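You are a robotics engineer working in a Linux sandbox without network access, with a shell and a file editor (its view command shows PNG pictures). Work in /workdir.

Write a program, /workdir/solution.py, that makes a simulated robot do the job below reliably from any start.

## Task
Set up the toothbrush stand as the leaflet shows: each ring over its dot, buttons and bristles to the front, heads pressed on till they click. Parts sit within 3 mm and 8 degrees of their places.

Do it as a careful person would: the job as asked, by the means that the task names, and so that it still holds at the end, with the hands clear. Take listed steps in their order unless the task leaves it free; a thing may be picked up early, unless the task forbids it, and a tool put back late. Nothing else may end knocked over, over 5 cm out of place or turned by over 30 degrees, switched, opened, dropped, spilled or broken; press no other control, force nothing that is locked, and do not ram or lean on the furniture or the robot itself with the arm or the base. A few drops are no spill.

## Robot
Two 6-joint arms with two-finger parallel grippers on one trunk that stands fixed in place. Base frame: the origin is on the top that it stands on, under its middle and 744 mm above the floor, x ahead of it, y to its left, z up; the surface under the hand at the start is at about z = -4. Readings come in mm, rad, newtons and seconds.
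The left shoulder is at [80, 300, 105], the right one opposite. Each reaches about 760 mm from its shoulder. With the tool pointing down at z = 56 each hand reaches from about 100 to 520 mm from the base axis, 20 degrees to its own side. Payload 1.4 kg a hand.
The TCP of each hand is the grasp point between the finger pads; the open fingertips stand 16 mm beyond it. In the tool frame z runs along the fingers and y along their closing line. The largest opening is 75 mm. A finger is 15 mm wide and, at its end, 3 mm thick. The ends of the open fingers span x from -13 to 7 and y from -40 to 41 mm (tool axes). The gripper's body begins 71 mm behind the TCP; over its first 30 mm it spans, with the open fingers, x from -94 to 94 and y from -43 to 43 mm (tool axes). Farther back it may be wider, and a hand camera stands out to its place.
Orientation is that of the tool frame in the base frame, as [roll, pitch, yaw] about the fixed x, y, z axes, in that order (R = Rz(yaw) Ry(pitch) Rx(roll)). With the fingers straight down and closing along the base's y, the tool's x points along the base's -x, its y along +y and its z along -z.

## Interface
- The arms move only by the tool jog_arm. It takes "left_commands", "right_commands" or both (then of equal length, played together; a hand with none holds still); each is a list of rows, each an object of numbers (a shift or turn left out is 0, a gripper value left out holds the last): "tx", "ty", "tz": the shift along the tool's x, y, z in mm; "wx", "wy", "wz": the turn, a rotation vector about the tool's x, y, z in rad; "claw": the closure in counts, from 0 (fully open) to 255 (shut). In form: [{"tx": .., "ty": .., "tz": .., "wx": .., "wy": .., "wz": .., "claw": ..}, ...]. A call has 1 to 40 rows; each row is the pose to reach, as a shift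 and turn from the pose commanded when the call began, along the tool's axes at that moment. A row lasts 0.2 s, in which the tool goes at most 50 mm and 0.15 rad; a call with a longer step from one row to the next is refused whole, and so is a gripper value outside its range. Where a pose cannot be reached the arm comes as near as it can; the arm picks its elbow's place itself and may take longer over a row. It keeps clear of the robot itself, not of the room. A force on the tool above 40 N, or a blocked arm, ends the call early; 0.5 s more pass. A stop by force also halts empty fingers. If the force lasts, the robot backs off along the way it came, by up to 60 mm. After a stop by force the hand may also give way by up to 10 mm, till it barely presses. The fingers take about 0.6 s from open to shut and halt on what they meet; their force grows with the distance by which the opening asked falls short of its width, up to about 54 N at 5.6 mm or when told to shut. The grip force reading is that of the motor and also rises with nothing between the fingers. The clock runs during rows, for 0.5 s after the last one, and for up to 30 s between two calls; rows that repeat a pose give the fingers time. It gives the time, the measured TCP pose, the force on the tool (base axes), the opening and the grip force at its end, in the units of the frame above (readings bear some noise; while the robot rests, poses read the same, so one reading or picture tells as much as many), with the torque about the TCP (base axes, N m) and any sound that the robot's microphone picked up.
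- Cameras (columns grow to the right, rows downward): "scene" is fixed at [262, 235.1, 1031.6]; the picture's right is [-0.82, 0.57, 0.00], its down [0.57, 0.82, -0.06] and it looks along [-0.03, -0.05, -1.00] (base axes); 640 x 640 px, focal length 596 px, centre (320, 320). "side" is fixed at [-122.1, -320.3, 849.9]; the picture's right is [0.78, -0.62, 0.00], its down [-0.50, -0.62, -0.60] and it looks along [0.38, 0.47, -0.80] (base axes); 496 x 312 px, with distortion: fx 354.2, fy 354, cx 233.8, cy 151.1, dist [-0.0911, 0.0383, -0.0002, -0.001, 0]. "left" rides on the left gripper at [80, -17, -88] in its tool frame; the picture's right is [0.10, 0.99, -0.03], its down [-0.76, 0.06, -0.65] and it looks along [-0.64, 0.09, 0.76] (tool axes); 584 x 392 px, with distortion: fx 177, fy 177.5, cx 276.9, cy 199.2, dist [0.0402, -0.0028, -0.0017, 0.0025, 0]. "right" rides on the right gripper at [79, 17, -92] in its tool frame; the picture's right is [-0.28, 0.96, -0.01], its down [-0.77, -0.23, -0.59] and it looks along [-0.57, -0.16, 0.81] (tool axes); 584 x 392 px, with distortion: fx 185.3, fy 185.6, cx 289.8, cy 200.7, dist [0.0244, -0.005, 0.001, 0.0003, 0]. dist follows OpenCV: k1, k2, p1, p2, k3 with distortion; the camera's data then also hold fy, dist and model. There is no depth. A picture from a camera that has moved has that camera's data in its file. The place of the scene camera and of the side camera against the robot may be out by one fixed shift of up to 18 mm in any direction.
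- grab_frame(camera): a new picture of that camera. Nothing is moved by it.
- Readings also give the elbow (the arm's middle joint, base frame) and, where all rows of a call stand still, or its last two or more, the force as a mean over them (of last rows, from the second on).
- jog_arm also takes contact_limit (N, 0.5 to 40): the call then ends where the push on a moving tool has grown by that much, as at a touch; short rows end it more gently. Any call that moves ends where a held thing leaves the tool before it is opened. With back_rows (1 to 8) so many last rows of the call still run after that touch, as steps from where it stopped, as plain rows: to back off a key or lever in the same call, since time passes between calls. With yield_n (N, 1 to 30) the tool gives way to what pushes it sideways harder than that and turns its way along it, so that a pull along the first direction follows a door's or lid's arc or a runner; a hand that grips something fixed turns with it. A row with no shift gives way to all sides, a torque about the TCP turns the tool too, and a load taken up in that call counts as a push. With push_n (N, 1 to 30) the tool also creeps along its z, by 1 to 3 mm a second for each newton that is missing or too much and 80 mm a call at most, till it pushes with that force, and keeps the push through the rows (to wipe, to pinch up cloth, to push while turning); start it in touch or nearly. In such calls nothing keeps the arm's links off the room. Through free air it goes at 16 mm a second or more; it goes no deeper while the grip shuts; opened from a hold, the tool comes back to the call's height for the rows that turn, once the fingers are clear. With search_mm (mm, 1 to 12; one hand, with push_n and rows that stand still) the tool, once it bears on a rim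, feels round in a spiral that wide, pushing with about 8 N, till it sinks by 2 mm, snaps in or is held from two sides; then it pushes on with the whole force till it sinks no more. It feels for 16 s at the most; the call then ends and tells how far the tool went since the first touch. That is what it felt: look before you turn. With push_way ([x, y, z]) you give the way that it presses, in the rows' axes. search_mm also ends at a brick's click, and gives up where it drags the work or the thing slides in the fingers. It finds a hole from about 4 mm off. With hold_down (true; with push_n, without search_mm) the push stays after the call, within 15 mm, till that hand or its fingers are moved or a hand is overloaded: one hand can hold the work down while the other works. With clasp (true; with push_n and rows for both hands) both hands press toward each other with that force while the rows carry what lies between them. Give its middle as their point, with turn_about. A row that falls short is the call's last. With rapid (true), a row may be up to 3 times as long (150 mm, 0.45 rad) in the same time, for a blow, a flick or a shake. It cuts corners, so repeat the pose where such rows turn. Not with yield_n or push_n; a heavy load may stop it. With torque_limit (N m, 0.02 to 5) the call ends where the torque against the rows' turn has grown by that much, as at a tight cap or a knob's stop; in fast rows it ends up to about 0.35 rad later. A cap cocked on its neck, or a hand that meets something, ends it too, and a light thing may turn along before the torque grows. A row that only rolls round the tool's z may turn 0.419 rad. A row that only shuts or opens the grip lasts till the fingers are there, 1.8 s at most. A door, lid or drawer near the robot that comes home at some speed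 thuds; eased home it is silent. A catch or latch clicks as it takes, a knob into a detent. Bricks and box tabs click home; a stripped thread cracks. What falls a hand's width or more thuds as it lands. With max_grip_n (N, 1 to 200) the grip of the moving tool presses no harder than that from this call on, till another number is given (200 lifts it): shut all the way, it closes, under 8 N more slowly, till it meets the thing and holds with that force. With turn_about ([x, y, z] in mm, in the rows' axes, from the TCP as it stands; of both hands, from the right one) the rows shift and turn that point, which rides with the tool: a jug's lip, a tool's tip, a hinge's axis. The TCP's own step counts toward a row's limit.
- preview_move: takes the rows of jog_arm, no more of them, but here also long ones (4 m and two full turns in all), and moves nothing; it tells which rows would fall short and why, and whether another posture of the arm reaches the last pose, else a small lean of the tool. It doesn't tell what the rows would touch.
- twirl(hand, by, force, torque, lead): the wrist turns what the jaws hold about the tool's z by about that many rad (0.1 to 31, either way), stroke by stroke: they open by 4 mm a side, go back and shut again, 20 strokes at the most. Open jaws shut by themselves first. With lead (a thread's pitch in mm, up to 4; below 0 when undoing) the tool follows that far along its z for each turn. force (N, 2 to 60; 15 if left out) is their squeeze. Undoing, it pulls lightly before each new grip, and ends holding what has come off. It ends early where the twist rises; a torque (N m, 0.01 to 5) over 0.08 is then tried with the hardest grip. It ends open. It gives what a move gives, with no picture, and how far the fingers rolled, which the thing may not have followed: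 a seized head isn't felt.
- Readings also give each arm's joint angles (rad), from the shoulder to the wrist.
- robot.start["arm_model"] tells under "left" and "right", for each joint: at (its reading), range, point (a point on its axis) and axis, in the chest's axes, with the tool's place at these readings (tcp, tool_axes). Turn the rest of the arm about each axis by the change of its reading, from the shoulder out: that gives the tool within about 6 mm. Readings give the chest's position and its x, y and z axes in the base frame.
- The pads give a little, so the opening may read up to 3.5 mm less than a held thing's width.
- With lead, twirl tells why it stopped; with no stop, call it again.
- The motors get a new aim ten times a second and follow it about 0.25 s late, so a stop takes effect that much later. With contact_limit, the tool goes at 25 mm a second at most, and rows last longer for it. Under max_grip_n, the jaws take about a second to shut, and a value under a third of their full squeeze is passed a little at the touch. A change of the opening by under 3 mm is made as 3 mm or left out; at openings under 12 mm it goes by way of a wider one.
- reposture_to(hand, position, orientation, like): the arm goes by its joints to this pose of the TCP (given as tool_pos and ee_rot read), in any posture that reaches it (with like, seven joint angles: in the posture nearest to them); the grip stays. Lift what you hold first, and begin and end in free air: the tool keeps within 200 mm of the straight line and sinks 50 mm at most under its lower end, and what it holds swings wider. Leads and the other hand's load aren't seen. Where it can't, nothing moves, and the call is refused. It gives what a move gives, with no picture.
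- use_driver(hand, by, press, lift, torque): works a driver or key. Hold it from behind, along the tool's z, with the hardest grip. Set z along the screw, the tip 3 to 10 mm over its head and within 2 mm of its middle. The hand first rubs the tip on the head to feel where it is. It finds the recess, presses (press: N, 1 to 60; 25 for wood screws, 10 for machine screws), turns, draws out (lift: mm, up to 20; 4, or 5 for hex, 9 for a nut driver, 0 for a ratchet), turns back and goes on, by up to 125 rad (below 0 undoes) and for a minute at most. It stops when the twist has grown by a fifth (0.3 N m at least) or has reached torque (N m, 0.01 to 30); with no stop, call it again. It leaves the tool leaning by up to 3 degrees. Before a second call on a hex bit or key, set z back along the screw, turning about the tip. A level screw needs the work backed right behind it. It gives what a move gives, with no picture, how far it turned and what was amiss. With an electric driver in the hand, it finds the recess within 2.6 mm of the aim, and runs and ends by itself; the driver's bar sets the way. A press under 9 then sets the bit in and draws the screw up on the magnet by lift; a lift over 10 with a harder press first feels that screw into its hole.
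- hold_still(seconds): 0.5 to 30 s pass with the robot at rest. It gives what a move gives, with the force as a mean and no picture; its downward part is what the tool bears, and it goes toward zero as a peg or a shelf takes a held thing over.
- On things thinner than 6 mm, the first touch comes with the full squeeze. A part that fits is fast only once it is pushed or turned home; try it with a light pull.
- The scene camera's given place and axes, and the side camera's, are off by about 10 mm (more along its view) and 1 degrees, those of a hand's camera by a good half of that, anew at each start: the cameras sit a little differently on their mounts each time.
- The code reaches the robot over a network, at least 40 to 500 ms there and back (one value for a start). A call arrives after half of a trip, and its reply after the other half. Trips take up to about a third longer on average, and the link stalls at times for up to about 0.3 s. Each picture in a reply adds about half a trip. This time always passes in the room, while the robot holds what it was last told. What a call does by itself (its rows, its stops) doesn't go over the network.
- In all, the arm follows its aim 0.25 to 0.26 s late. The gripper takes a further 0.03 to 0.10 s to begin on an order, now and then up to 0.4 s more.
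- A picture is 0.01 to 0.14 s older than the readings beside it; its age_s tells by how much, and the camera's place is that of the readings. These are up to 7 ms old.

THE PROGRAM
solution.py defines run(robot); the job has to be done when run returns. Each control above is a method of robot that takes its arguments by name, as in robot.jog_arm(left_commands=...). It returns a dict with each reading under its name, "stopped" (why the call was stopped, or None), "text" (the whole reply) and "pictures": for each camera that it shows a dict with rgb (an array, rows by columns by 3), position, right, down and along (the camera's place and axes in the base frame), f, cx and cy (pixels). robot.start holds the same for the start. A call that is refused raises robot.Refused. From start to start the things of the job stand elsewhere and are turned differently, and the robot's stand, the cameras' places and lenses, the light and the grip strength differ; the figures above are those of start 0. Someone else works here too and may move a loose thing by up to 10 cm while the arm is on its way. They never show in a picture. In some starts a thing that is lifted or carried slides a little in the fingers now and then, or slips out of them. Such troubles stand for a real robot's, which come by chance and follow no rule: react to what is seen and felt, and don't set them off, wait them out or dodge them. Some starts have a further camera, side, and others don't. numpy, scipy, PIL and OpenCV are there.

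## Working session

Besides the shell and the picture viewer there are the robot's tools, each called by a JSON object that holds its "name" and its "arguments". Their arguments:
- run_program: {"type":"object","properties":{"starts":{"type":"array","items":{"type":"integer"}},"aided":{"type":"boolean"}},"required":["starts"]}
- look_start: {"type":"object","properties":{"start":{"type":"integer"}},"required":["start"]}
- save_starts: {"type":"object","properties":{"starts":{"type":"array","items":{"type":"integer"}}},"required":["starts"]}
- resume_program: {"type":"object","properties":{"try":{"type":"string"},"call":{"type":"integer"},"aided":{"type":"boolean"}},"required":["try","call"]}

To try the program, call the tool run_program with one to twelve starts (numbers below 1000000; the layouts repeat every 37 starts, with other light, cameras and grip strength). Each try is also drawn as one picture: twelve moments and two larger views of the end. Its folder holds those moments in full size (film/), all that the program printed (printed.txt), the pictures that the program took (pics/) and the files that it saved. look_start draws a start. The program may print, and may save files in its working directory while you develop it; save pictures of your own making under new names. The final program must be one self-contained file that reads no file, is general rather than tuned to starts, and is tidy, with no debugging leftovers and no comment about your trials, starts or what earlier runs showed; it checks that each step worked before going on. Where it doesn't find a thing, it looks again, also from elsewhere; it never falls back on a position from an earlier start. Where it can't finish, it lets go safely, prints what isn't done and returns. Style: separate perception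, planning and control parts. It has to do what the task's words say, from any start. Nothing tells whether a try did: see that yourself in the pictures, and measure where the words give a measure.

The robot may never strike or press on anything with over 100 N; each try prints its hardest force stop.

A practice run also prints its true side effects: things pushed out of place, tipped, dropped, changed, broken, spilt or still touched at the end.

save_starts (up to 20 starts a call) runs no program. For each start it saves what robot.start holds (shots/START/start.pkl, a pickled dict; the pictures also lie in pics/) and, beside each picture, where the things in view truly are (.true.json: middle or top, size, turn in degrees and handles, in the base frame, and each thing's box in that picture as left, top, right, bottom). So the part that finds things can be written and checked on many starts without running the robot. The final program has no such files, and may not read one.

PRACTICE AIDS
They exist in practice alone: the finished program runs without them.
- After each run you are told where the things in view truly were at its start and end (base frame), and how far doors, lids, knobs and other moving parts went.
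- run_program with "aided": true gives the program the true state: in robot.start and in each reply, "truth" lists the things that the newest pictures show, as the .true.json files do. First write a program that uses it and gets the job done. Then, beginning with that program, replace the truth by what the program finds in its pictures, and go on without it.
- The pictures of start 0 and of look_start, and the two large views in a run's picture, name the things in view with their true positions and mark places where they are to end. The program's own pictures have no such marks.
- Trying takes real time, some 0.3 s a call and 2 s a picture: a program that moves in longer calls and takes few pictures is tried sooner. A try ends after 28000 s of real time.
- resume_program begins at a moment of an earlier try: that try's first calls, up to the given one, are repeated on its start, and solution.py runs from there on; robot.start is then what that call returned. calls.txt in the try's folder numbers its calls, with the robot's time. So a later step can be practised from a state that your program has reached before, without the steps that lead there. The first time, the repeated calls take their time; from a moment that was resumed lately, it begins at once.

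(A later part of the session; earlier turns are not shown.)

```bash
cd /workdir && cat src/32_grips.py src/30_plan.py src/05_things.py
```

```text
# ======================================================================================
# Planning: grips, and the places of the parts
# ======================================================================================

@dataclass(frozen=True)
class Handling:
    """How a kind of part is handled.

    Each hold is a height on the part's axis, and how far beyond the TCP that point lies. The part is lifted
    straight off the floor, and sinks by the plunge into its seat, which it enters a little toward the front.
    Once it is lower than the catch, it may be let go.
    """
    holds: tuple
    squeeze: float
    lean: float
    lift: float
    plunge: float
    catch: float
    entry: float = 0.0


HANDLINGS = {HANDLE: Handling(((76, 6), (55, 8)), squeeze=35, lean=0.4, lift=30, plunge=22, catch=15),
             RING: Handling(((4.5, 13.5),), squeeze=22, lean=0.3, lift=15, plunge=29, catch=7),
             HEAD: Handling(((11, 10.5), (20, 10.5)), squeeze=200, lean=0.3, lift=25, plunge=20, catch=0),
             COVER: Handling(((19, 9), (14, 12)), squeeze=10, lean=0.4, lift=15, plunge=25, catch=12, entry=1.4),
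             CUP: Handling(((64, 0), (42, 8), (20, 10)), squeeze=15, lean=0.3, lift=15, plunge=8, catch=2)}
PLAYS = (14, 8)
LEANS, BEARINGS = np.radians(np.arange(-180, 180, 6)), np.radians(np.arange(0, 360, 7.5))
SPUN = np.add.outer(*[np.arange(len(BEARINGS))] * 2) % len(BEARINGS)
HOVER, SNAP_TRAVEL = 15.0, 9.0


class Hold:
    """One way to hold a part: its width there, the opening to approach it with, and all grips.

    The grips are tool poses in the part's frame, by lean and bearing; the fingers close across its axis.
    """

    def __init__(self, part, height, depth, play):
        scale, (radii, heights) = part.shape.scale, np.transpose(part.kind.profile)
        self.point, self.width = height * scale * UP, 2 * scale * np.interp(height, heights, radii)
        self.opening = 2 * max(part.kind.radius * scale, 9.5) + play
        rotations = rot_z(BEARINGS) @ rot_y(np.pi - LEANS)[:, None]
        self.grips = make_pose(rotations, self.point - depth * rotations[..., 2])
        x, _, z = np.moveaxis(apply_all(invert(self.grips[:, 0]), part.shape.rims().reshape(-1, 3)), 2, 0)
        self.fits_hand = ~((z < -60) & ((x < 12) | (x > 55))).any(1, keepdims=True)

    def squared(self, grip):
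        """What a grip becomes as the pads close and centre the part between them."""
        grip = turned_about(self.point, swing(grip[:3, 1], grip[:3, 1] * [1, 1, 0])) @ grip
        return shifted(grip, unapply(grip, self.point)[1] * grip[:3, 1])


@dataclass
class Transfer:
    """A plan to move a part: the hand, the tool's pose in the part's frame, and the pose that the part is left in."""
    cost: float
    hand: str
    hold: Hold
    grip: np.ndarray
    goal: np.ndarray
    to_seat: bool


class GripPlanner:
    """Plans how a part, held in one way, gets to its seat: at once, or by way of a rest on the floor.

    The shunned tool poses are those in which something went wrong before.
    """

    def __init__(self, part, hold, reaches, shunned):
        self.part, self.hold, self.reaches, self.shunned = part, hold, reaches, shunned

    def grip_costs(self, hand, pose, rise, accepts=None):
        """How awkward each grip is with the part in a pose, and lifted from there; infinite where it cannot be done.

        Where there are few others, grips close to the robot's body count too, if the robot accepts them.
        """
        reach, tools = self.reaches[hand], pose @ self.hold.grips
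        joints, lifted = (reach.calibration.joints_for(shifted(tools, height * UP)) for height in (0, rise))
        slack, slant = reach.calibration.slack(np.array([joints, lifted])).min(0), abs(tools[..., 2, 1])
        able = (slack > 0.05) & (tools[..., 2, 2] < 0.3) & (slant < 0.45) & self.hold.fits_hand
        able &= reach.travel(joints, lifted) < 40 + 4 * rise
        joints, lifted = joints[able], lifted[able]
        margins, heights, gaps = reach.room(joints)
        costs = (np.where((margins > 0) & (heights > -0.8) & (gaps > -28), 12 / np.maximum(margins, 1) ** 1.5, np.inf)
                 + 0.4 * np.maximum(1.5 - heights, 0) + 0.07 * np.maximum(12 - gaps, 0) + 0.04 / slack[able]
                 + 3 * slant[able] + 0.4 * joints[:, 4] ** 4)
        tight = np.flatnonzero(np.isfinite(costs) & (gaps < 3))
        asked = 60 if accepts and np.isfinite(costs).sum() - len(tight) < 40 else 0
        for rank, k in enumerate(tight[np.argsort(costs[tight])]):
            if rank >= asked or not accepts(hand, [lifted[k], joints[k]]):
                costs[k] = np.inf
        out = np.full(able.shape, np.inf)
        out[able] = costs + (norm(pose[:2, 3] - reach.kinematics.base[:2]) / 530) ** 6
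        for tool in self.shunned:
            out += 2.5 * np.exp(-(((tools - tool)[..., :3, :] / [0.6, 0.6, 0.6, 60]) ** 2).sum((-1, -2)))
        return out

    def station(self, pose, rise, accepts=None):
        """Grip costs by hand, lean and bearing."""
        return np.array([self.grip_costs(hand, pose, rise, accepts) for hand in HANDS])

    @staticmethod
    def link(first, second):
        """The costs of going between two stations, by hand, lean, bearing and spin about the part's axis."""
        return first[..., None] + second[..., SPUN]

    def best(self, costs, pose, to_seat):
        hand, lean, bearing, spin = np.unravel_index(costs.argmin(), costs.shape)
        return Transfer(costs.min(), HANDS[hand], self.hold, self.hold.grips[lean, bearing],
                        pose @ make_pose(rot_z(BEARINGS[spin])), to_seat)

    def plans(self, seat, rises, accepts):
        """Plans with ever more rests on the way. Of each, only the first transfer is given."""
        part, spins = self.part, abs(wrap(BEARINGS))
        facing = {HANDLE: 1.8 + 0.8 * spins, HEAD: np.inf}.get(part.kind, 0.0)
        facing = np.where(spins > 0.01, facing, 0)
        start = self.station(part.pose, rises[0], accepts)
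        if not np.isfinite(start).any():
            return
        end = self.station(seat, rises[1]) + 0.8 * abs(LEANS - HANDLINGS[part.kind].lean)[:, None]
        if not (part.kind is HEAD and part.lying):
            yield self.best(self.link(start, end) + facing, seat, True)
        spots, uprights = self.free_spots(), []
        for turns in ([np.eye(3)], [lying_turn(part.kind, direction) for direction in around(6)]):
            plans = []
            for turn, spot in itertools.product(turns, spots):
                pose = resting_pose(part, turn, spot)
                rest = self.station(pose, HOVER)
                onward = 3 + self.link(end, rest).min((0, 1, 2))
                onward = (onward[SPUN] + facing).min(1) + (np.inf if part.kind is HEAD and len(turns) > 1 else 0)
                for other, cost in uprights:
                    onward = np.minimum(onward, 3 + self.link(rest, other).min() + cost)
                if len(turns) == 1:
                    uprights.append((rest, onward.min()))
                plans.append(self.best(self.link(start, rest) + onward, pose, False))
            yield from sorted(plans, key=lambda plan: plan.cost)[:1]

    def free_spots(self):
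        """A few spots of open floor that lie well for the arms."""
        terrain = self.reaches["left"].terrain
        site, size = terrain.scene.site, max(self.part.shape.middle[2], self.part.kind.radius) + 5
        spots = level_grid((140, -620), (470, 620), 15, 0).reshape(-1, 3)
        spots[:, 2], inside = site.floor(spots), site.inside_board(spots)
        spots = spots[(abs(inside) > size) & (inside > -130)]
        rings = [terrain.room(spots[:, None] + circle(radius, 3, around(24)))[0] >= 16
                 for radius in np.r_[0, size / 2, size + np.arange(0, 90, 15)]]
        openness = np.logical_and.accumulate(rings).sum(0)
        ways = np.array([norm((spots - reach.kinematics.base)[:, :2]) for reach in self.reaches.values()])
        costs = np.where(openness >= 3, abs(ways - 310).min(0) / 30 + ways.max(0) / 150 - openness, np.inf)
        chosen = []
        while len(chosen) < 5 and np.isfinite(costs).any():
            chosen.append(spots[costs.argmin()])
            costs[norm(spots - chosen[-1]) < 90] = np.inf
        return chosen


def lift_for(part, site):
    handling = HANDLINGS[part.kind]
    return handling.plunge + HOVER if site.under_stand(part.middle) else handling.lift


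def plan_transfer(part, seat, reaches, accepts, shunned):
    """The best next move of a part toward its seat, if any. Other holds and less play are tried only at need."""
    handling, best = HANDLINGS[part.kind], None
    rises = lift_for(part, reaches["left"].terrain.scene.site), handling.plunge + HOVER
    for rank, (play, (height, depth)) in enumerate(itertools.product(PLAYS, handling.holds)):
        hold = Hold(part, height, depth, play)
        opened = {hand: replace(reach, opening=hold.opening) for hand, reach in reaches.items()}
        for plan in GripPlanner(part, hold, opened, shunned).plans(seat, rises, accepts):
            plan.cost += rank
            best = plan if plan.cost < (best.cost if best else np.inf) else best
            if plan.cost < 7:
                break
        if best and best.cost < 12:
            break
    return best


def standoff(reach, tool):
    """A posture from which the open hand can slide to a tool pose along a straight line."""
    back = unit(tool[:3, 2] * [-1, -1, 0] + 0.01 * tool[:3, 0])
    outward = unit((tool[:3, 3] - reach.kinematics.base) * [1, 1, 0])
    best_cost, best = np.inf, None
    for direction in (-tool[:3, 2], UP, back + UP, back, UP + 0.5 * outward, UP + [0.6, 0, 0], 0.3 * UP + back,
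                      UP - back, 0.3 * UP - back):
        distances = np.arange(0, 121, 6.0)
        joints = reach.calibration.joints_for(shifted(tool, distances[:, None] * unit(direction)))
        joints = joints[np.logical_and.accumulate(reach.calibration.slack(joints) > 0.005)]
        margins, heights, gaps = reach.room(joints)
        for k in range(4, len(joints)):
            cost = (distances[k] / 60 + 16 / max(min(margins[k], heights[k], 16), 0.1) + 0.1 * max(-gaps[k], 0)
                    + 20 * (margins[:k] < min(margins[0], 4)).any() + max(min(gaps[0], 0) - gaps[:k + 1].min(), 0))
            if cost < best_cost - 0.1:
                best_cost, best = cost, joints[k]
    if best is None:
        raise Trouble("there is no room to draw the hand back")
    return best


@dataclass(eq=False)
class Place:
    """Where a part belongs on the stand, and the places below it that must be filled first."""
    kind: Kind
    colour: str
    side: str
    spot: np.ndarray
    below: tuple = ()
    done: bool = False
    tries: int = 0

    def __str__(self):
        return f"{self.colour} {self.kind.name} ({self.side})"

    def takes(self, part):
        return (part.kind, part.colour) == (self.kind, self.colour)

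    def occupant(self, scene):
        """The part that was last known to be in this place or right over it."""
        seat = scene.site.spot(self.spot)
        return next((part for part in scene.parts if self.takes(part) and not part.lying
                     and norm(unapply(seat, part.pose[:3, 3]) / [12, 12, 50]) < 1), None)


STEPS = (HANDLE, RING, HEAD, COVER, CUP)


def leaflet_places(site, parts):
    """All places in the leaflet's order. Within a step, the one farthest from the loose parts comes first."""
    places = [Place(CUP, "mint", side, spot) for side, spot in zip(HANDS, CUP_SEATS)]
    for side, socket, dot in zip(("left", "middle", "right"), SOCKETS, site.dot_colours):
        column = ()
        for kind, colour, spot in ((HANDLE, "white", (0, 0, 0)), (RING, dot, (0, 0, 125)), (HEAD, "white", (0, 0, 134)),
                                   (COVER, "blue", (0.8, 0, 182))):
            column += (Place(kind, colour, side, socket + spot, column),)
        places += column

    def rank(place):
        way = sum(norm(part.middle - site.spot(place.spot)[:3, 3]) for part in parts if part.kind is place.kind)
        return STEPS.index(place.kind), -way

    return sorted(places, key=rank)


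# ======================================================================================
# Planning: free room, paths and viewpoints
# ======================================================================================

READY, ASIDE = np.array([0, -0.6, 1.7, 1.3, 0, 0]), np.array([1.3, -0.6, 1.7, 1.3, 0, 0])
MIRRORS = {"left": np.ones(6), "right": np.array([-1, 1, 1, 1, -1, -1])}
TOUR = np.array([(0, -0.1, 1.4, 1.3, 0, 0), (-0.4, -0.5, 1.7, 1.4, 0, 0), (-1, -0.2, 1.6, 1.3, -0.4, 0.6),
                 (-0.9, -0.3, 1.9, 1.3, -1, 1.7), (-0.4, -0.2, 1.7, 1.3, -0.6, 1.3), (-0.2, -0.4, 1.7, 1.3, -0.3, 0.9),
                 (0, -0.1, 1.45, 1.3, 0.6, 1.1), (0.2, -0.7, 1.9, 1.3, 0.9, 0.1), (-0.9, 0, 1.35, 1.2, 0, 0),
                 (-0.6, 0.2, 1.2, 1.3, 0.3, -0.8), (-0.2, -0.1, 1.7, 1.4, 0.9, -0.8), (0, -0.5, 1.95, 1.3, 0.7, -1.5),
                 (0.2, -0.2, 1.8, 1.3, 0.8, -1.8), (0.2, -0.3, 1.7, 1.3, 0.3, -0.9)])
SIDE_TOUR = np.array([(1.1, -0.6, 2.05, 1.3, 1, -1.7), (0.7, -0.1, 1.6, 1.3, 0.5, -0.8),
                      (1.5, -0.1, 1.7, 1.3, 0.7, -1.3), (1.2, -0.4, 1.7, 1.3, 0.2, -1)])


class Terrain:
    """The heights of all that stands around, grown by several margins."""

    STEP, LOW, HIGH = 2.0, np.array([-400, -1050]), np.array([900, 1050])
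    MARGINS = np.array([0, 2, 4, 6, 8, 12, 16, 22])
    TALL = 2000

    def __init__(self, scene):
        self.scene = scene
        site, ground = scene.site, level_grid(self.LOW, self.HIGH, self.STEP, 0)
        self.floor = np.float32(site.floor(ground))
        at_home = (abs(ground[..., 1]) < 440) & (ground[..., 0] < 440)
        self.fixed = np.float32(np.select([site.far_off(ground) & ~at_home & ~site.next_door(ground),
                                           ~site.in_work_area(ground)], [self.TALL, self.floor + 130], -self.TALL))
        robot = [(circle(radius, 0, around(16)), top) for radius, top in ((58, 50), (36, 105), (30, self.TALL))]
        for foot in ((60, 300, 0), (60, -300, 0)):
            robot += [(foot + circle(1, 0, around(4)) * [57, 150, 0], 5), (foot + circle(40, 0, around(16)), 120)]
        self.fixed = np.maximum(self.fixed, self.paint(robot + scene.clutter))
        self.layers = None

    def paint(self, slabs):
        heights = np.full(self.floor.shape, -self.TALL, np.float32)
        for outline, top in sorted(slabs, key=lambda slab: slab[1]):
            cells = np.int32(16 * (outline[:, :2] - self.LOW) / self.STEP)[:, ::-1].copy()
            cv2.fillConvexPoly(heights, cv2.convexHull(cells), float(top), shift=4)
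        return heights

    def with_things(self, parts, clouds=()):
        """The terrain with the stand, some parts and some convex clouds of points on it."""
        site = self.scene.site
        clouds = list(clouds) + [apply(site.pose, site.shape.creases[:, 0] - 4 * UP)]
< truncated lines 294-301 >
...range(2, self.MARGINS[-1] + 1, 2):
            brush = cv2.MORPH_RECT if margin % 4 == 0 else cv2.MORPH_CROSS
            heights = cv2.dilate(heights, cv2.getStructuringElement(brush, (3, 3)))
            if margin in self.MARGINS:
                layers.append(heights.ravel() + margin)
        terrain.layers = np.array(layers)
        return terrain

    def room(self, clouds):
        """For each cloud of points, the margin that it keeps from things and its height over the floor."""
        index = np.clip(np.rint((clouds[..., :2] - np.float32(self.LOW)) / self.STEP).astype(np.int32),
                        0, np.int32(self.floor.shape) - 1)
        cells, heights = index[..., 0] * self.floor.shape[1] + index[..., 1], clouds[..., 2]
        close = heights <= self.layers[-1][cells]
        passed = np.full(cells.shape, len(self.layers), np.int8)
        passed[close] = (heights[close] > self.layers[:, cells[close]]).sum(0)
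        return self.MARGINS[passed.min(1)], (heights - self.floor.ravel()[cells]).min(1)


@dataclass
class Reach:
    """What one arm can do in a terrain, with a given opening and load. The load is a cloud in the tool's frame."""
    calibration: ArmCalibration
    shape: ArmShape
    terrain: Terrain
    opening: float
    load: np.ndarray = None

    LEVERS = np.array([380, 330, 330, 220, 170, 100])
    BODY_GAP = 17.0

    @property
    def kinematics(self):
        return self.calibration.kinematics

    def room(self, joints):
        """For each posture: the margin from things, the height over the floor and the spare gap to the robot itself."""
        margins, heights, gaps = np.zeros((3, len(joints)))
        in_reach, joints = self.calibration.slack(joints) > 0, np.nan_to_num(joints)
        for first in range(0, len(joints), 200):
            batch = slice(first, first + 200)
            tools = self.calibration.tool_at(joints[batch])
            hand, links = self.shape.skin(joints[batch], tools, self.opening)
            motor = self.calibration.motor_joints(joints[batch])
            gaps[batch] = self.shape.gap_to_body(motor, unapply(tools[0], hand[0, ::5])) - self.BODY_GAP
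            load = [] if self.load is None else [apply_all(tools, self.load)]
            margins[batch], heights[batch] = self.terrain.room(np.concatenate([hand, links] + load, 1))
        return np.array([np.where(in_reach, margins, -50), heights, gaps])

    def clearance(self, joints):
        return self.room(joints).min(0)

    def travel(self, first, second):
        return norm((first - second) * self.LEVERS)

    def detours(self, joints):
        """Postures above a posture, with the hand tipped outward as its height needs."""
        tool, outward = self.calibration.tool_at(joints), circle(1, 0, joints[0])
        moves = list(itertools.product((40, 90, 150, 220), (0, 0.3, 0.6), (0, -70))) + [(20, 0, 50), (70, 0, 70)]
        poses = [shifted(turned_about(tool[:3, 3], tip * np.cross(outward, UP)) @ tool, rise * UP + out * outward)
                 for rise, tip, out in moves]
        return np.vstack([self.calibration.joints_for(np.array(poses)), np.r_[joints[0], READY[1:]]])

    def path(self, start, goal):
        """The shortest chain of postures that keeps well clear; near its ends it may be as close as they are."""
        if self.calibration.slack(goal) <= 0:
            raise Trouble("the goal is out of reach")
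        scattered = CHANCE.uniform([0, -0.9, 0.8, 0.4, -0.8, -1.5], [1, 0.5, 2.2, 1.45, 0.8, 1.5], (30, 6))
        scattered[:, 0] = start[0] + scattered[:, 0] * (goal[0] - start[0])
        stops = np.vstack([self.detours(start), self.detours(goal), self.detours((start + goal) / 2), scattered])
        stops = stops[self.calibration.slack(stops) > 0.04]
        ends = np.array([start, goal])
        least = self.room(ends) - [[3], [3], [1]]
        least[0] -= 10 * (least[0] <= -3)

        def is_clear(joints, gain):
            needed = (least[:, None] + gain * self.travel(joints[:, None], ends)).min(2)
            return (self.room(joints) >= np.minimum(needed, min(1, 5 * gain) * np.array([[22], [22], [10]]))).all(0)

        for gain in (0.2, 0.08, 0.03):
            nodes = np.vstack([ends, stops[is_clear(stops, gain)]])
            costs, checked = self.travel(nodes[:, None], nodes) + 40, set()
            for _ in range(250):
                parents = dijkstra(costs, indices=1, return_predecessors=True)[1]
                if parents[0] < 0:
                    break
                chain = [0]
                while chain[-1] != 1:
                    chain.append(parents[chain[-1]])
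                for a, b in (pair for pair in itertools.pairwise(chain) if pair not in checked):
                    if not is_clear(np.linspace(nodes[a], nodes[b], int(costs[a, b] / 10)), gain).all():
                        costs[a, b] = costs[b, a] = np.inf
                        break
                    checked.add((a, b))
                else:
                    return nodes[chain[1:]]
        raise Trouble("there is no clear way for the arm")

    def viewpoint(self, lens, here, target, size, liking, lowest):
        """The best posture from which the camera sees a ball around a target, with its cost.

        The liking gives costs for offsets from the target to the camera. The hand keeps above a lowest height.
        """
        count, pick = 5000, CHANCE.uniform
        rotations = (rot_z(heading(target - self.kinematics.base) + pick(-0.7, 0.7, count))
                     @ rot_y(np.pi - pick(-0.5, 1.3, count)) @ rot_x(pick(-0.9, 0.9, count)) @ rot_z(pick(-1.9, 1.9, count)))
        distances = np.exp(pick(np.log(65), np.log(420), count))
        spots = lens.eye + lens.rays(pick(0.12, 0.88, (count, 2)) * lens.size) * distances[:, None]
        ball = size * np.vstack([np.eye(3), -np.eye(3), np.zeros(3)])
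        framed = lens.shows(lens.project(spots[:, None] + ball), 8).all(1)
        tools = make_pose(rotations, target - np.einsum("nij,nj->ni", rotations, spots))
        joints = self.calibration.joints_for(tools)
        offsets = (tools @ lens.pose)[:, :3, 3] - target
        off_centre = norm((lens.project(spots) - lens.centre) / lens.focal)
        costs = liking(offsets) + self.travel(joints, here) / 1500 + 0.25 * off_centre ** 2
        order = np.flatnonzero(framed & (self.calibration.slack(joints) > 0.08) & (tools[:, 2, 3] > lowest + 10))
        order = order[np.argsort(costs[order])][:400]
        steps = np.linspace((1.5 * size + 10) / distances[order], 1, 40, axis=1)
        margins, heights, gaps = self.room(joints[order])
        in_sight = self.terrain.room(target + steps[..., None] * offsets[order, None])[0] > 0
        good = (margins >= 16) & (heights > lowest) & (gaps > 10) & in_sight
        return (costs[order[good][0]], joints[order[good][0]]) if good.any() else (np.inf, None)


# ======================================================================================
# The things of the job, at their nominal size
# ======================================================================================

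class Shape:
    """A rigid thing, as creases that can show as edges and as a stack of thin discs.

    A crease is a point, a tangent and the normals of the two faces that meet there.
    A disc is a centre, an axis, a radius, the slope of its rim and half its thickness.
    """

    def __init__(self, scale):
        self.scale = scale
        self.creases = np.zeros((0, 4, 3))
        self.marks = np.zeros((0, 4, 3))
        self.discs = np.zeros((0, 9))

    def middle(self):
        return UP * self.creases[:, 0, 2].max() / 2

    def add_wall(self, profile, centres, angles, pose=np.eye(4)):
        """Adds the creases of a profile of (radius, height) that is swept around some centres."""
        profile = self.scale * np.array(profile, float)
        steps = np.diff(np.vstack([profile[0] * [0, 1], profile, profile[-1] * [0, 1]]), axis=0)
        normals = unit(steps[:, ::-1] * [1, -1])
        for corner, below, above in zip(profile, normals, normals[1:]):
            rows = np.stack([self.scale * centres + circle(*corner, angles), circle(1, 0, angles + np.pi / 2),
                             circle(*below, angles), circle(*above, angles)], 1) @ pose[:3, :3].T
            rows[:, 0] += pose[:3, 3]
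            self.creases = np.vstack([self.creases, rows])

    def add_round(self, profile, rotation=np.eye(3), position=(0, 0, 0)):
        pose = make_pose(rotation, self.scale * np.array(position))
        self.add_wall(profile, 0, around(int(10 + 2 * max(radius for radius, _ in profile))), pose)
        for low, high in itertools.pairwise(self.scale * np.array(profile, float)):
            count = int(np.ceil((high[1] - low[1]) / 2.5))
            for share in (np.arange(count) + 0.5) / max(count, 1):
                radius, height = low + share * (high - low)
                disc = np.r_[apply(pose, height * UP), pose[:3, 2], radius, np.divide(*(high - low)),
                             (high[1] - low[1]) / count / 2]
                self.discs = np.vstack([self.discs, disc])

    def add_mark(self, points, tangents, normals):
        """Adds the border of a painted patch."""
        rows = np.stack(np.broadcast_arrays(self.scale * points, tangents, 0 * points, normals), 1)
        self.marks = np.vstack([self.marks, rows])

    def outline(self, eye, marks=True):
        """Points of the edges that an eye can see, each with the direction out of the thing."""
        creases = np.vstack([self.creases, self.marks]) if marks else self.creases
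        sight = eye - creases[:, 0]
        first, second = ((creases[:, 2:] * sight[:, None]).sum(2) > 0.02 * norm(sight)[:, None]).T
        outward = unit(np.cross(creases[:, 1], sight)) * np.where(second, 1, -1)[:, None]
        points, directions = [creases[first != second, 0]], [outward[first != second]]
        centres, axes, radii, slopes, _ = np.hsplit(self.discs, [3, 6, 7, 8])
        rise = ((eye - centres) * axes).sum(1, keepdims=True)
        level = eye - centres - rise * axes
        cosine = (radii + slopes * rise) / np.maximum(norm(level), 1e-6)[:, None]
        grazed = abs(cosine[:, 0]) < 1
        for side in (-1, 1):
            radial = cosine * unit(level) + side * np.sqrt(abs(1 - cosine ** 2)) * np.cross(axes, unit(level))
            points.append((centres + radii * radial)[grazed])
            directions.append(unit(radial - slopes * axes)[grazed])
        points, directions = np.vstack(points), np.vstack(directions)
        seen = ~self.hides(eye, points + 0.6 * directions, 0.0, behind=not marks)
        return points[seen], directions[seen]

    def hides(self, eye, points, margin, behind=False):
        """Which lines of sight pass through the thing, before their points or also behind them."""
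        centres, axes, (radii, slopes, halves) = self.discs[:, :3] - eye, self.discs[:, 3:6], self.discs[:, 6:].T
        rays = unit(points - eye)
        climb, height, ahead = rays @ axes.T + 1e-9, (centres * axes).sum(1), rays @ centres.T
        nearest = (ahead - climb * height) / np.maximum(1 - climb ** 2, 1e-9)
        nearest = np.clip(nearest, height / climb - halves / abs(climb), height / climb + halves / abs(climb))
        radial = nearest ** 2 - 2 * nearest * ahead + (centres ** 2).sum(1) - (nearest * climb - height) ** 2
        inside = radial < (radii + slopes * (nearest * climb - height) + margin) ** 2
        return (inside & (nearest > 0) & (behind | (nearest < norm(points - eye)[:, None]))).any(1)

    def rims(self, count=12):
        """Points around each disc."""
        centres, axes, radii = self.discs[:, None, :3], self.discs[:, None, 3:6], self.discs[:, None, 6:7]
        sideways, angles = np.array([0.0, 1.0, 0.0]), around(count)[:, None]
        return centres + radii * (np.cos(angles) * sideways + np.sin(angles) * np.cross(axes, sideways))


@dataclass(frozen=True)
class Kind:
    """A sort of part. Its frame has its origin under its foot, z up and x to its front."""
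    name: str
    profile: tuple
    plainest: float
    keyed: bool = False
    reversible: bool = False
    taper: float = 0.0

    @property
    def radius(self):
        return max(radius for radius, _ in self.profile)


HANDLE = Kind("handle", ((12.0, 0), (13.6, 2), (13.6, 98), (11.0, 125), (4.3, 125), (4.3, 142), (1.3, 147),
                         (1.3, 153.5)), 110, keyed=True)
RING = Kind("ring", ((9.3, 0), (10.4, 1.2), (10.4, 7.8), (9.3, 9)), 8, reversible=True)
HEAD = Kind("head", ((7.7, 0), (7.4, 22), (3.5, 47), (3.3, 62)), 66, keyed=True)
COVER = Kind("cover", ((11.6, 0), (11.6, 26.8), (11.0, 27.8)), 26)
CUP = Kind("cup", ((21.6, 0), (27.1, 77.5)), 60, taper=0.071)
BRUSH, BRUSH_HEIGHT = ((5.0, -4), (6.3, -3), (6.3, 2.1), (5.6, 2.1), (5.6, 8.8)), 67.5
CIRCLE_MARKS = {RING: ((5.1, 9, 1), (5.1, 0, -1)), COVER: ((11.5, 27.3, 1), (11.5, 27.3, -1)), CUP: ((24.9, 77.5, 1),)}
PANEL_HEIGHTS, PANEL_ANGLE = (36, 103), 0.645

PLATE, PLATE_CORNER, PLATE_TOP = ((28, 0), (28, 15), (26, 18)), (22, 134), 18
DOTS, DOT_RADIUS = np.array([(30, 56 * k, PLATE_TOP) for k in (-1, 0, 1)]), 10.3
SOCKETS, SOCKET_SIZE = np.array([(-11.4, 56 * k, PLATE_TOP) for k in (-1, 0, 1)]), (18.5, 22)
CUP_SEATS, CUP_SEAT_SIZE = np.array([(0, 126 * k, PLATE_TOP) for k in (-1, 1)]), (27.5, 8)
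PEGS_FROM_BOARD_CORNER, PEG_SIZE = np.array([(-57 - 75 * k, -45, 0) for k in range(3)]), (4.5, 10)


@functools.cache
def part_shape(kind, scale):
    shape = Shape(scale)
    shape.add_round(kind.profile)
    if kind is HEAD:
        shape.add_round(BRUSH, rot_y(np.pi / 2), BRUSH_HEIGHT * UP)
    for radius, height, facing in CIRCLE_MARKS.get(kind, ()):
        angles = around(int(10 + 2 * radius))
        shape.add_mark(circle(radius, height, angles), circle(facing, 0, angles + np.pi / 2), facing * UP)
    if kind is HANDLE:
        arc = np.linspace(-0.8, 0.8, 7) * PANEL_ANGLE
        for side, height in zip((-1, 1), PANEL_HEIGHTS):
            shape.add_mark(circle(kind.radius, np.linspace(*PANEL_HEIGHTS, 24)[1:-1], side * PANEL_ANGLE),
                           side * UP, circle(1, 0, side * PANEL_ANGLE))
            shape.add_mark(circle(kind.radius, height, arc), circle(-side, 0, arc + np.pi / 2), circle(1, 0, arc))
    return shape


@functools.cache
def stand_shape(scale):
    shape = Shape(scale)
    angles = around(32)
    signs = np.sign(circle(1, 0, angles))
    along = np.linspace(-0.97, 0.97, 40)
    centres = np.vstack([signs] + [np.c_[0 * along + side, along, 0 * along] for side in (1, -1)]
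                        + [np.c_[along, 0 * along + side, 0 * along][::3] for side in (1, -1)])
    turns = np.r_[angles, np.repeat([0, np.pi], 40), np.repeat([np.pi / 2, -np.pi / 2], 14)]
    shape.add_wall(PLATE, centres * np.r_[PLATE_CORNER, 0], turns)
    for dot in DOTS:
        shape.add_mark(dot + circle(DOT_RADIUS, 0, angles), circle(1, 0, angles + np.pi / 2), UP)
    return shape
```

```bash
cd /workdir && cat > dev/build.py <<'EOF'
"concatenates src/*.py without the debug lines -> final.py (and solution.py with 'go')"
import glob,re,sys,ast,builtins
s=''.join(open(f).read() for f in sorted(glob.glob('/workdir/src/*.py')))
s=re.sub(r'^ *(debug\(.*|part\.dbg.*)\n','',s,flags=re.M)
t=ast.parse(s)
used={n.id for n in ast.walk(t) if isinstance(n,ast.Name) and isinstance(n.ctx,ast.Load)}|{n.attr for n in ast.walk(t) if isinstance(n,ast.Attribute) and isinstance(n.ctx,ast.Load)}
made={n.id for n in ast.walk(t) if isinstance(n,ast.Name) and not isinstance(n.ctx,ast.Load)}|{n.name for n in ast.walk(t) if isinstance(n,(ast.FunctionDef,ast.ClassDef))}|{n.arg for n in ast.walk(t) if isinstance(n,ast.arg)}
made|={(a.asname or a.name) for n in ast.walk(t) if isinstance(n,(ast.Import,ast.ImportFrom)) for a in n.names}|{n.name for n in ast.walk(t) if isinstance(n,ast.ExceptHandler) and n.name}
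attrs={n.attr for n in ast.walk(t) if isinstance(n,ast.Attribute) and not isinstance(n.ctx,ast.Load)}
print('unused',sorted(x for x in (made|attrs)-used if not x.startswith('_') and x!='run'))
print('undefined',sorted({n.id for n in ast.walk(t) if isinstance(n,ast.Name)}-made-set(dir(builtins))))
for f in ast.walk(t):
    if isinstance(f,ast.FunctionDef):
        N=[n for n in ast.walk(f) if isinstance(n,ast.Name)]
        u={n.id for n in N if isinstance(n.ctx,ast.Store)}-{n.id for n in N if isinstance(n.ctx,ast.Load)}-{'_'}
        if u: print('unused local',f.name,u)
print('lines',s.count('\n'),'long',[i+1 for i,l in enumerate(s.splitlines()) if len(l)>125])
open('/workdir/dev/final.py','w').write(s)
if 'go' in sys.argv: open('/workdir/solution.py','w').write(s)
EOF
python dev/build.py; head -30 src/00_base.py; cat src/22_edges.py src/21_colour.py; grep -n "^def \|^[A-Z]*=" dev/lib.py; ls runs | tail -20; df -h /workdir | tail -1
```

```text
unused ['force', 'on_level', 'reversible']
undefined []
lines 2446 long [1098]
"""Sets up the toothbrush stand: handles, rings, heads, covers and cups, in the leaflet's order.

Lengths are in mm and angles in rad. A pose is a 4x4 matrix in the base frame.
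"""
import contextlib
import copy
import functools
import itertools
import re
from dataclasses import dataclass, replace

import cv2
import numpy as np
from scipy import ndimage, stats
from scipy.linalg import block_diag
from scipy.sparse import coo_matrix
from scipy.sparse.csgraph import connected_components, dijkstra
from scipy.spatial import ConvexHull
from scipy.spatial.transform import Rotation

HANDS = ("left", "right")
UP = np.array([0.0, 0.0, 1.0])
CHANCE = np.random.default_rng(0)


class Trouble(Exception):
    """A step did not work out."""


# ======================================================================================


# ======================================================================================
# Perception: fitting outlines to the edges in pictures
# ======================================================================================

def find_edges(view, points, outward, reach):
    """Looks across projected outline points for the nearest strong edge.

    Returns how many pixels outward each edge lies, the directions of the search and a weight for each.
    """
    pixels = view.project(points)
    along = unit(view.project(points + 0.1 * np.cross(unit(points - view.eye), outward)) - pixels)
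    across = along[:, ::-1] * [1, -1]
    steps = np.arange(-np.ceil(2 * reach) - 2, np.ceil(2 * reach) + 3) / 2
    line = pixels[:, None] + steps[:, None] * across[:, None]
    strips = view.sample(view.levels, np.hstack([line + side * along[:, None] for side in (-0.8, 0, 0.8)]))
    profile = strips.reshape(len(points), 3, len(steps), 3).mean(1)
    slope = norm(profile[:, 2:] - profile[:, :-2])
    before, here, after, steps = slope[:, :-2], slope[:, 1:-1], slope[:, 2:], steps[2:-2]
    score = np.sqrt(here) * ((here >= before) & (here > after)) * np.exp(-0.5 * (steps / reach) ** 2)
    pick = np.arange(len(points)), score.argmax(1)
    before, here, after = before[pick], here[pick], after[pick]
    offset = steps[pick[1]] + np.clip(0.25 * (after - before) / np.maximum(2 * here - before - after, 1e-6), -0.3, 0.3)
    return offset, across, (score[pick] > 0) * np.clip((here - 4) / 12, 0, 1)


def open_to_view(view, points, others):
    """Which points the picture shows, clear of the robot and of other things."""
    seen = view.shows(view.project(points)) & (unapply(view.pose, points)[..., 2] > 20)
    for other in others:
        if seen.any():
            seen[seen] = ~other.hides(view.eye, points[seen])
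    return seen


@dataclass
class Fit:
    """A fitted pose, the growth in size, the share of the outline that lies on edges, and the share in view."""
    pose: np.ndarray
    growth: float
    support: float
    seen: float


def fit_outline(shape, pose, views, freedom, others=(), reach=4.0, pivot=None, growth=0.0):
    """Moves a shape until its outline lies on the pictures' edges.

    The columns of freedom are the likely errors of the pose: shifts and turns about the pivot.
    Each picture may be out by a small shift of its own, and all edges by a common swell.
    """
    pivot = apply(pose, shape.middle) if pivot is None else pivot
    size = freedom.shape[1]
    values = np.zeros(size + 2 + 2 * len(views))

    def current():
        motion = freedom @ values[:size]
        return shifted(turned_about(pivot, motion[3:]) @ pose, motion[:3]), pivot + motion[:3], 1 + growth * values[size]

    for span in np.maximum(reach * 0.72 ** np.arange(8), 1.5):
        moved, centre, grown = current()
        normal, pull = np.eye(len(values)), -values.copy()
        on_edge = in_view = best_share = 0.0
        for k, view in enumerate(views):
            points, outward = shape.outline(unapply(moved, view.eye))
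            points, outward = apply(moved, grown * points), outward @ moved[:3, :3].T
            seen = open_to_view(view, points, others)
            if seen.sum() < 5:
                continue
            points, outward, pixel = points[seen], outward[seen], view.pixel_size(centre)
            offsets, across, weights = find_edges(view, points, outward, span)
            gradient = ((view.project(points[:, None] + 0.1 * np.eye(3)) - view.project(points)[:, None])
                        * across[:, None]).sum(2) / 0.1
            slopes = np.zeros((len(points), len(values)))
            slopes[:, :size] = np.hstack([gradient, np.cross(points - centre, gradient)]) @ freedom
            slopes[:, size] = growth * (gradient * (points - moved[:3, 3])).sum(1)
            slopes[:, size + 1] = 0.2
            slopes[:, size + 2 + 2 * k:size + 4 + 2 * k] = across * view.doubt / pixel
            errors = offsets - slopes[:, size + 1:] @ values[size + 1:]
            worth = min(1.0, 1.2 / pixel) ** 2
            on_edge += worth * ((weights > 0.15) & (abs(errors) < max(0.8, 0.7 / pixel))).sum()
            in_view, best_share = in_view + worth * len(points), max(best_share, seen.mean())
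            weights = worth * weights / (1 + (errors / (0.35 * span)) ** 2) / 0.8 ** 2
            normal += slopes.T @ (slopes * weights[:, None])
            pull += slopes.T @ (weights * errors)
        values += np.linalg.solve(normal, pull)
    moved, _, grown = current()
    return Fit(moved, grown, on_edge / max(in_view, 1e-6), best_share)


# ======================================================================================
# Perception: colours
# ======================================================================================

def tint(rgb):
    """Colours as log red over green, log blue over green, and a tenth of the log brightness."""
    red, green, blue = np.moveaxis(np.log(np.asarray(rgb, np.float32) + 3), -1, 0)
    return np.stack([red - green, blue - green, 0.1 * green], -1)


class Palette:
    """The colours of the scene as tints against white; the grey fingers tell each camera's white."""

    DOT_COLOURS = ("pink", "teal", "yellow")
    STRESS = np.array([1, 1, 2.5], np.float32)
    FINGER = (0.07, -0.08, -0.137)
    USUAL = {"pink": (0.52, 0.18, -0.05), "teal": (-0.8, 0.02, -0.04), "yellow": (0.15, -1.0, -0.01),
             "blue": (-0.3, 0.24, -0.09), "mint": (-0.12, -0.17, -0.05), "white": (0.04, -0.04, -0.02),
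             "dark": (0.04, -0.04, -0.17), "board": (0.2, -0.15, -0.05), "table": (0.13, -0.3, -0.01)}

    def __init__(self, views, shapes):
        self.colours = {name: np.array(value, np.float32) for name, value in self.USUAL.items()}
        self.white = {}
        for hand in HANDS:
            greys = []
            for view in (view for view in views if view.name == hand):
                fingers = shapes[hand].hand(view.tool, view.opening)[:6]
                mask = view.outline_mask([apply(pose, hull.rim) for hull, pose in fingers])
                greys.append(np.median(tint(view.rgb[ndimage.binary_erosion(mask, iterations=8)]), 0))
            self.white[hand] = (np.median(greys, 0) - self.FINGER).astype(np.float32)

    def balance(self, view):
        view.tints = tint(cv2.GaussianBlur(view.rgb, (0, 0), 0.6)) - self.white[view.name]

    def likeness(self, name, tints):
        """From 0 to 1: how much nearer tints are to one colour than to any other."""
        own = self.colours[name]
        rivals = np.array([value for other, value in self.colours.items() if other != name])
        gaps = own - rivals
        leads = (tints @ gaps.T - ((own + rivals) / 2 * gaps).sum(1)) / (gaps ** 2).sum(1)
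        return np.clip(0.5 + 2.5 * leads.min(-1), 0, 1)

    def contrast(self, name, inside, outside):
        """From 0 to 1: how well the step from a background to a patch leads toward a colour.

        The colour may be seen in plain light, or in shade and tinged by the board.
        """
        step, best = (inside - outside) * self.STRESS, 0
        for light in (0, self.colours["board"] * np.float32([0.6, 0.6, 0.7])):
            way = (self.colours[name] + light - outside) * self.STRESS
            length = (way ** 2).sum(-1) + 0.003
            progress = (step * way).sum(-1) / length
            stray = ((step - progress[..., None] * way) ** 2 / self.STRESS).sum(-1)
            straight = np.exp(-0.5 * stray / (0.002 + 0.12 * length * progress ** 2))
            best = np.maximum(best, np.clip(np.minimum(progress / 0.5, 2.6 - progress), 0, 1) * straight)
        return best


def level_grid(low, high, step, height):
    """A grid of points on a level, indexed by x and y."""
    x, y = np.meshgrid(np.arange(low[0], high[0], step), np.arange(low[1], high[1], step), indexing="ij")
    return np.stack([x, y, np.full(x.shape, height)], -1).astype(float)


def common_tints(views, points):
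    """The median tint that the pictures show at each point of a grid, and how many show it."""
    layers = np.full((len(views),) + points.shape, np.inf, np.float32)
    for layer, view in zip(layers, views):
        pixels, sight = view.project(points), view.eye - points
        seen = view.shows(pixels) & (sight[..., 2] > 0.25 * norm(sight)) & (norm(sight) < 3 * view.focal[0])
        layer[seen] = view.sample(view.tints, pixels, cv2.INTER_LINEAR)[seen]
    counts = np.isfinite(layers[..., 0]).sum(0)
    layers.sort(0)
    middle = [np.take_along_axis(layers, index[None, ..., None], 0)[0] for index in ((counts - 1) // 2, counts // 2)]
    return np.nan_to_num((middle[0] + middle[1]) / 2, posinf=0.0), counts
6:def debug(*a,**k): print(*a)
9:def rd(r,h): return make_pose(Rotation.from_euler('xyz',r[h+'_ee_rot']).as_matrix(),r[h+'_tool_pos'])
10:def oldviews(run):
24:def calviews(run):
29:def dimfit(model,x0,views,reaches=(6,4,3,2,1.5,1.5,1.2),sig=None):
40:def overlay(v,pts,size=500,pad=8,extra=()):
47:def sideview(v,base,w,z0,z1,res=0.25,grid=10,axis=UP):
54:def tool_rot(az,pitch,roll=0.): return rot_z(az)@rot_y(np.pi-pitch)@rot_z(roll)
55:def tpose(A,p,pitch,daz=0,roll=0,az=None):
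57:def jgo(A,T,**k):
59:def devarms(robot,run):
65:def tr(A,name,near):
68:def trs(A,name,near):
71:def extra(A): return {k:v for k,v in A.reading.items() if not k.startswith(('left_','right_','chest','left joints','right joints')) and k not in('text','t','truth','pictures','stopped')}
75:def resumearms(robot,run):
79:def drawhulls(im,v,pieces,col,s=2):
83:def loadsurvey(run):
93:SURV=['011_start3','011_start13']+[f'012_start{i}' for i in (1,2,4,5,9,12,19,20,21,23,24,30)]
94:def survey(run):
108:KN={'handle':HANDLE,'ring':RING,'head':HEAD,'cover':COVER,'cup':CUP}
109:def tparts(T):
115:def nearviews(V,p,n=8):
117:def showfit(shape,P,v,size=300,pad=8):
119:def psurvey(run):
123:def untint(t): 
125:def pscene(run):
135:def _kind(n): return KN[n]
018_start4
018_start5
018_start9
019_start1
020_start1
020_start23
021_start2
021_start20
021_start4
021_start9
022_start2
022_start4
023_start2
023_start4
024_start0
024_start1
024_start3
024_start5
024_start6
024_start7
/dev/vda        252G  9.1G   73G  12% /
```

```bash
cd /workdir && grep -c "" runs/02[1-4]*/log.txt | tr '\n' ' '; echo; for r in runs/02[1-4]*; do echo "== $r"; grep -a "PRINT" $r/log.txt | sed 's/PRINT //' | cut -c1-90 | awk '{k=$0; sub(/^[0-9]+ /,"",k); if(k!=p) print; p=k}' | head -9; done 2>&1 | head -90; cat dev/trace.py
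```

```text
runs/021_start2/log.txt:439 runs/021_start20/log.txt:309 runs/021_start4/log.txt:770 runs/021_start9/log.txt:308 runs/022_start2/log.txt:31 runs/022_start4/log.txt:82 runs/023_start2/log.txt:104 runs/023_start4/log.txt:98 runs/024_start0/log.txt:350 runs/024_start1/log.txt:304 runs/024_start3/log.txt:286 runs/024_start5/log.txt:304 runs/024_start6/log.txt:318 runs/024_start7/log.txt:336 
== runs/021_start2
209 white handle (middle): the white handle does not go down
286 white handle (middle): the white handle is not where it should be
590 white handle (left): no camera can get a clear view
634 teal ring (middle): the teal ring is not where it should be
645 teal ring (middle): the pink ring seems to have been moved
812 blue cover (middle): the left arm was stopped: stopped in row 10 (left hand): the held
903 mint cup (left): the white handle seems to have been moved
987 Not done: white handle (left), pink ring (left), white head (left), blue cover (left).
== runs/021_start20
599 The toothbrush stand is set up.
== runs/021_start4
194 white handle (right): the white handle does not go down
282 white handle (right): the white handle is not where it should be
557 white handle (right): the white handle does not go down
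867 white handle (middle): the white handle is not where it should be
887 white handle (middle): the fingers do not get to the white handle
898 white handle (middle): the white handle is not where it should be
946 white handle (left): the white handle is not where it should be
1071 white handle (left): no camera can get a clear view
1071 white handle (right): no camera can get a clear view
== runs/021_start9
191 white handle (middle): the left arm was stopped: stopped in row 8 (left hand): the hel
254 white handle (middle): the fingers do not get to the white handle
278 white handle (middle): the fingers missed the white handle
294 white handle (middle): the white handle is not where it should be
354 white handle (left): the part cannot be gripped where it is
371 white handle (middle): the part cannot be gripped where it is
383 white handle (left): the part cannot be gripped where it is
399 white handle (middle): the part cannot be gripped where it is
411 white handle (left): the part cannot be gripped where it is
== runs/022_start2
== runs/022_start4
== runs/023_start2
== runs/023_start4
== runs/024_start0
306 white head (left): the right arm was stopped: stopped in row 10 (right hand): the held
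434 white head (middle): the right arm was stopped: stopped in row 6 (right hand): the for
444 white head (middle): the white head is not where it should be
464 white head (middle): the fingers do not get to the white head
473 white head (middle): the white head is not where it should be
663 white head (middle): the left arm was stopped: row 1 (row 1: the arm can't take that p
731 white head (middle): the right arm was stopped: stopped in row 5 (right hand): the hel
== runs/024_start1
394 teal ring (middle): the left arm was stopped: stopped in row 5 (left hand): the held t
== runs/024_start3
634 The toothbrush stand is set up.
== runs/024_start5
601 The toothbrush stand is set up.
== runs/024_start6
240 yellow ring (right): the yellow ring seems to have been moved
623 The toothbrush stand is set up.
== runs/024_start7
238 pink ring (left): the pink ring seems to have been moved
379 white head (middle): the white head is not where it should be
481 white head (right): no camera can get a clear view
489 white head (middle): the white head is not where it should be
493 white head (middle): no camera can get a clear view
493 white head (right): no camera can get a clear view
493 white head (middle): no camera can get a clear view
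493 white head (right): no camera can get a clear view
547 mint cup (left): the left arm was stopped: stopped in row 23 (left hand): the held thi
"prints when things moved (aided runs): trace.py run [first last]"
from harness import *
it=stream(f'/workdir/runs/{sys.argv[1]}/calls.pkl'); s=next(it); known=[]; a,b=(map(int,sys.argv[2:4]) if len(sys.argv)>2 else (0,0)); last=s
for i,(n,k,r) in enumerate(it,1):
    if 'left_tool_pos' in r: last=r
    h='left' if 'left_commands' in k or 'left' in k.values() else 'right'; tcp=np.array(last[h+'_tool_pos']); out=''; T=[t for t in r.get('truth') or [] if 'yaw' in t]; free=list(known); new=[]
    for t in T:
        m=[o for o in free if o['name']==t['name'] and norm(np.subtract(o['centre'],t['centre']))<(0.5 if a<=i<=b else 2.5) and abs(wrap(np.radians(o['yaw']-t['yaw'])))<.1]
        if m: free.remove(m[0])
        else: new.append(t)
    for t in new:
        m=[o for o in free if o['name']==t['name']]; cnt=sum(o['name']==t['name'] for o in known)
        if not m or (i<80 and cnt<{'handle':3,'head':3,'cover':3,'cup':2,'ring':1,'stand':1}.get(t['name'].split()[-1],9)): known.append(dict(t)); continue
        o=min(m,key=lambda o:norm(np.subtract(o['centre'],t['centre'])))
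        if a<=i<=b or norm(tcp-t['centre'])>45: out+=f" | {t['name'].split()[-1]} {np.int_(o['centre'])}->{np.int_(t['centre'])} y{o['yaw']:.0f}->{t['yaw']:.0f} t{t['tilt']}"
        o.update(t)
    if out or a<=i<=b: print(i,n[:4],h[0],len(k.get(h+'_commands',[])),last['t'],tcp.round(1),last[h+'_wrist_force'],last[h+'_gripper_width'],out,r.get('heard') or '',r.get('stopped') or '')
```

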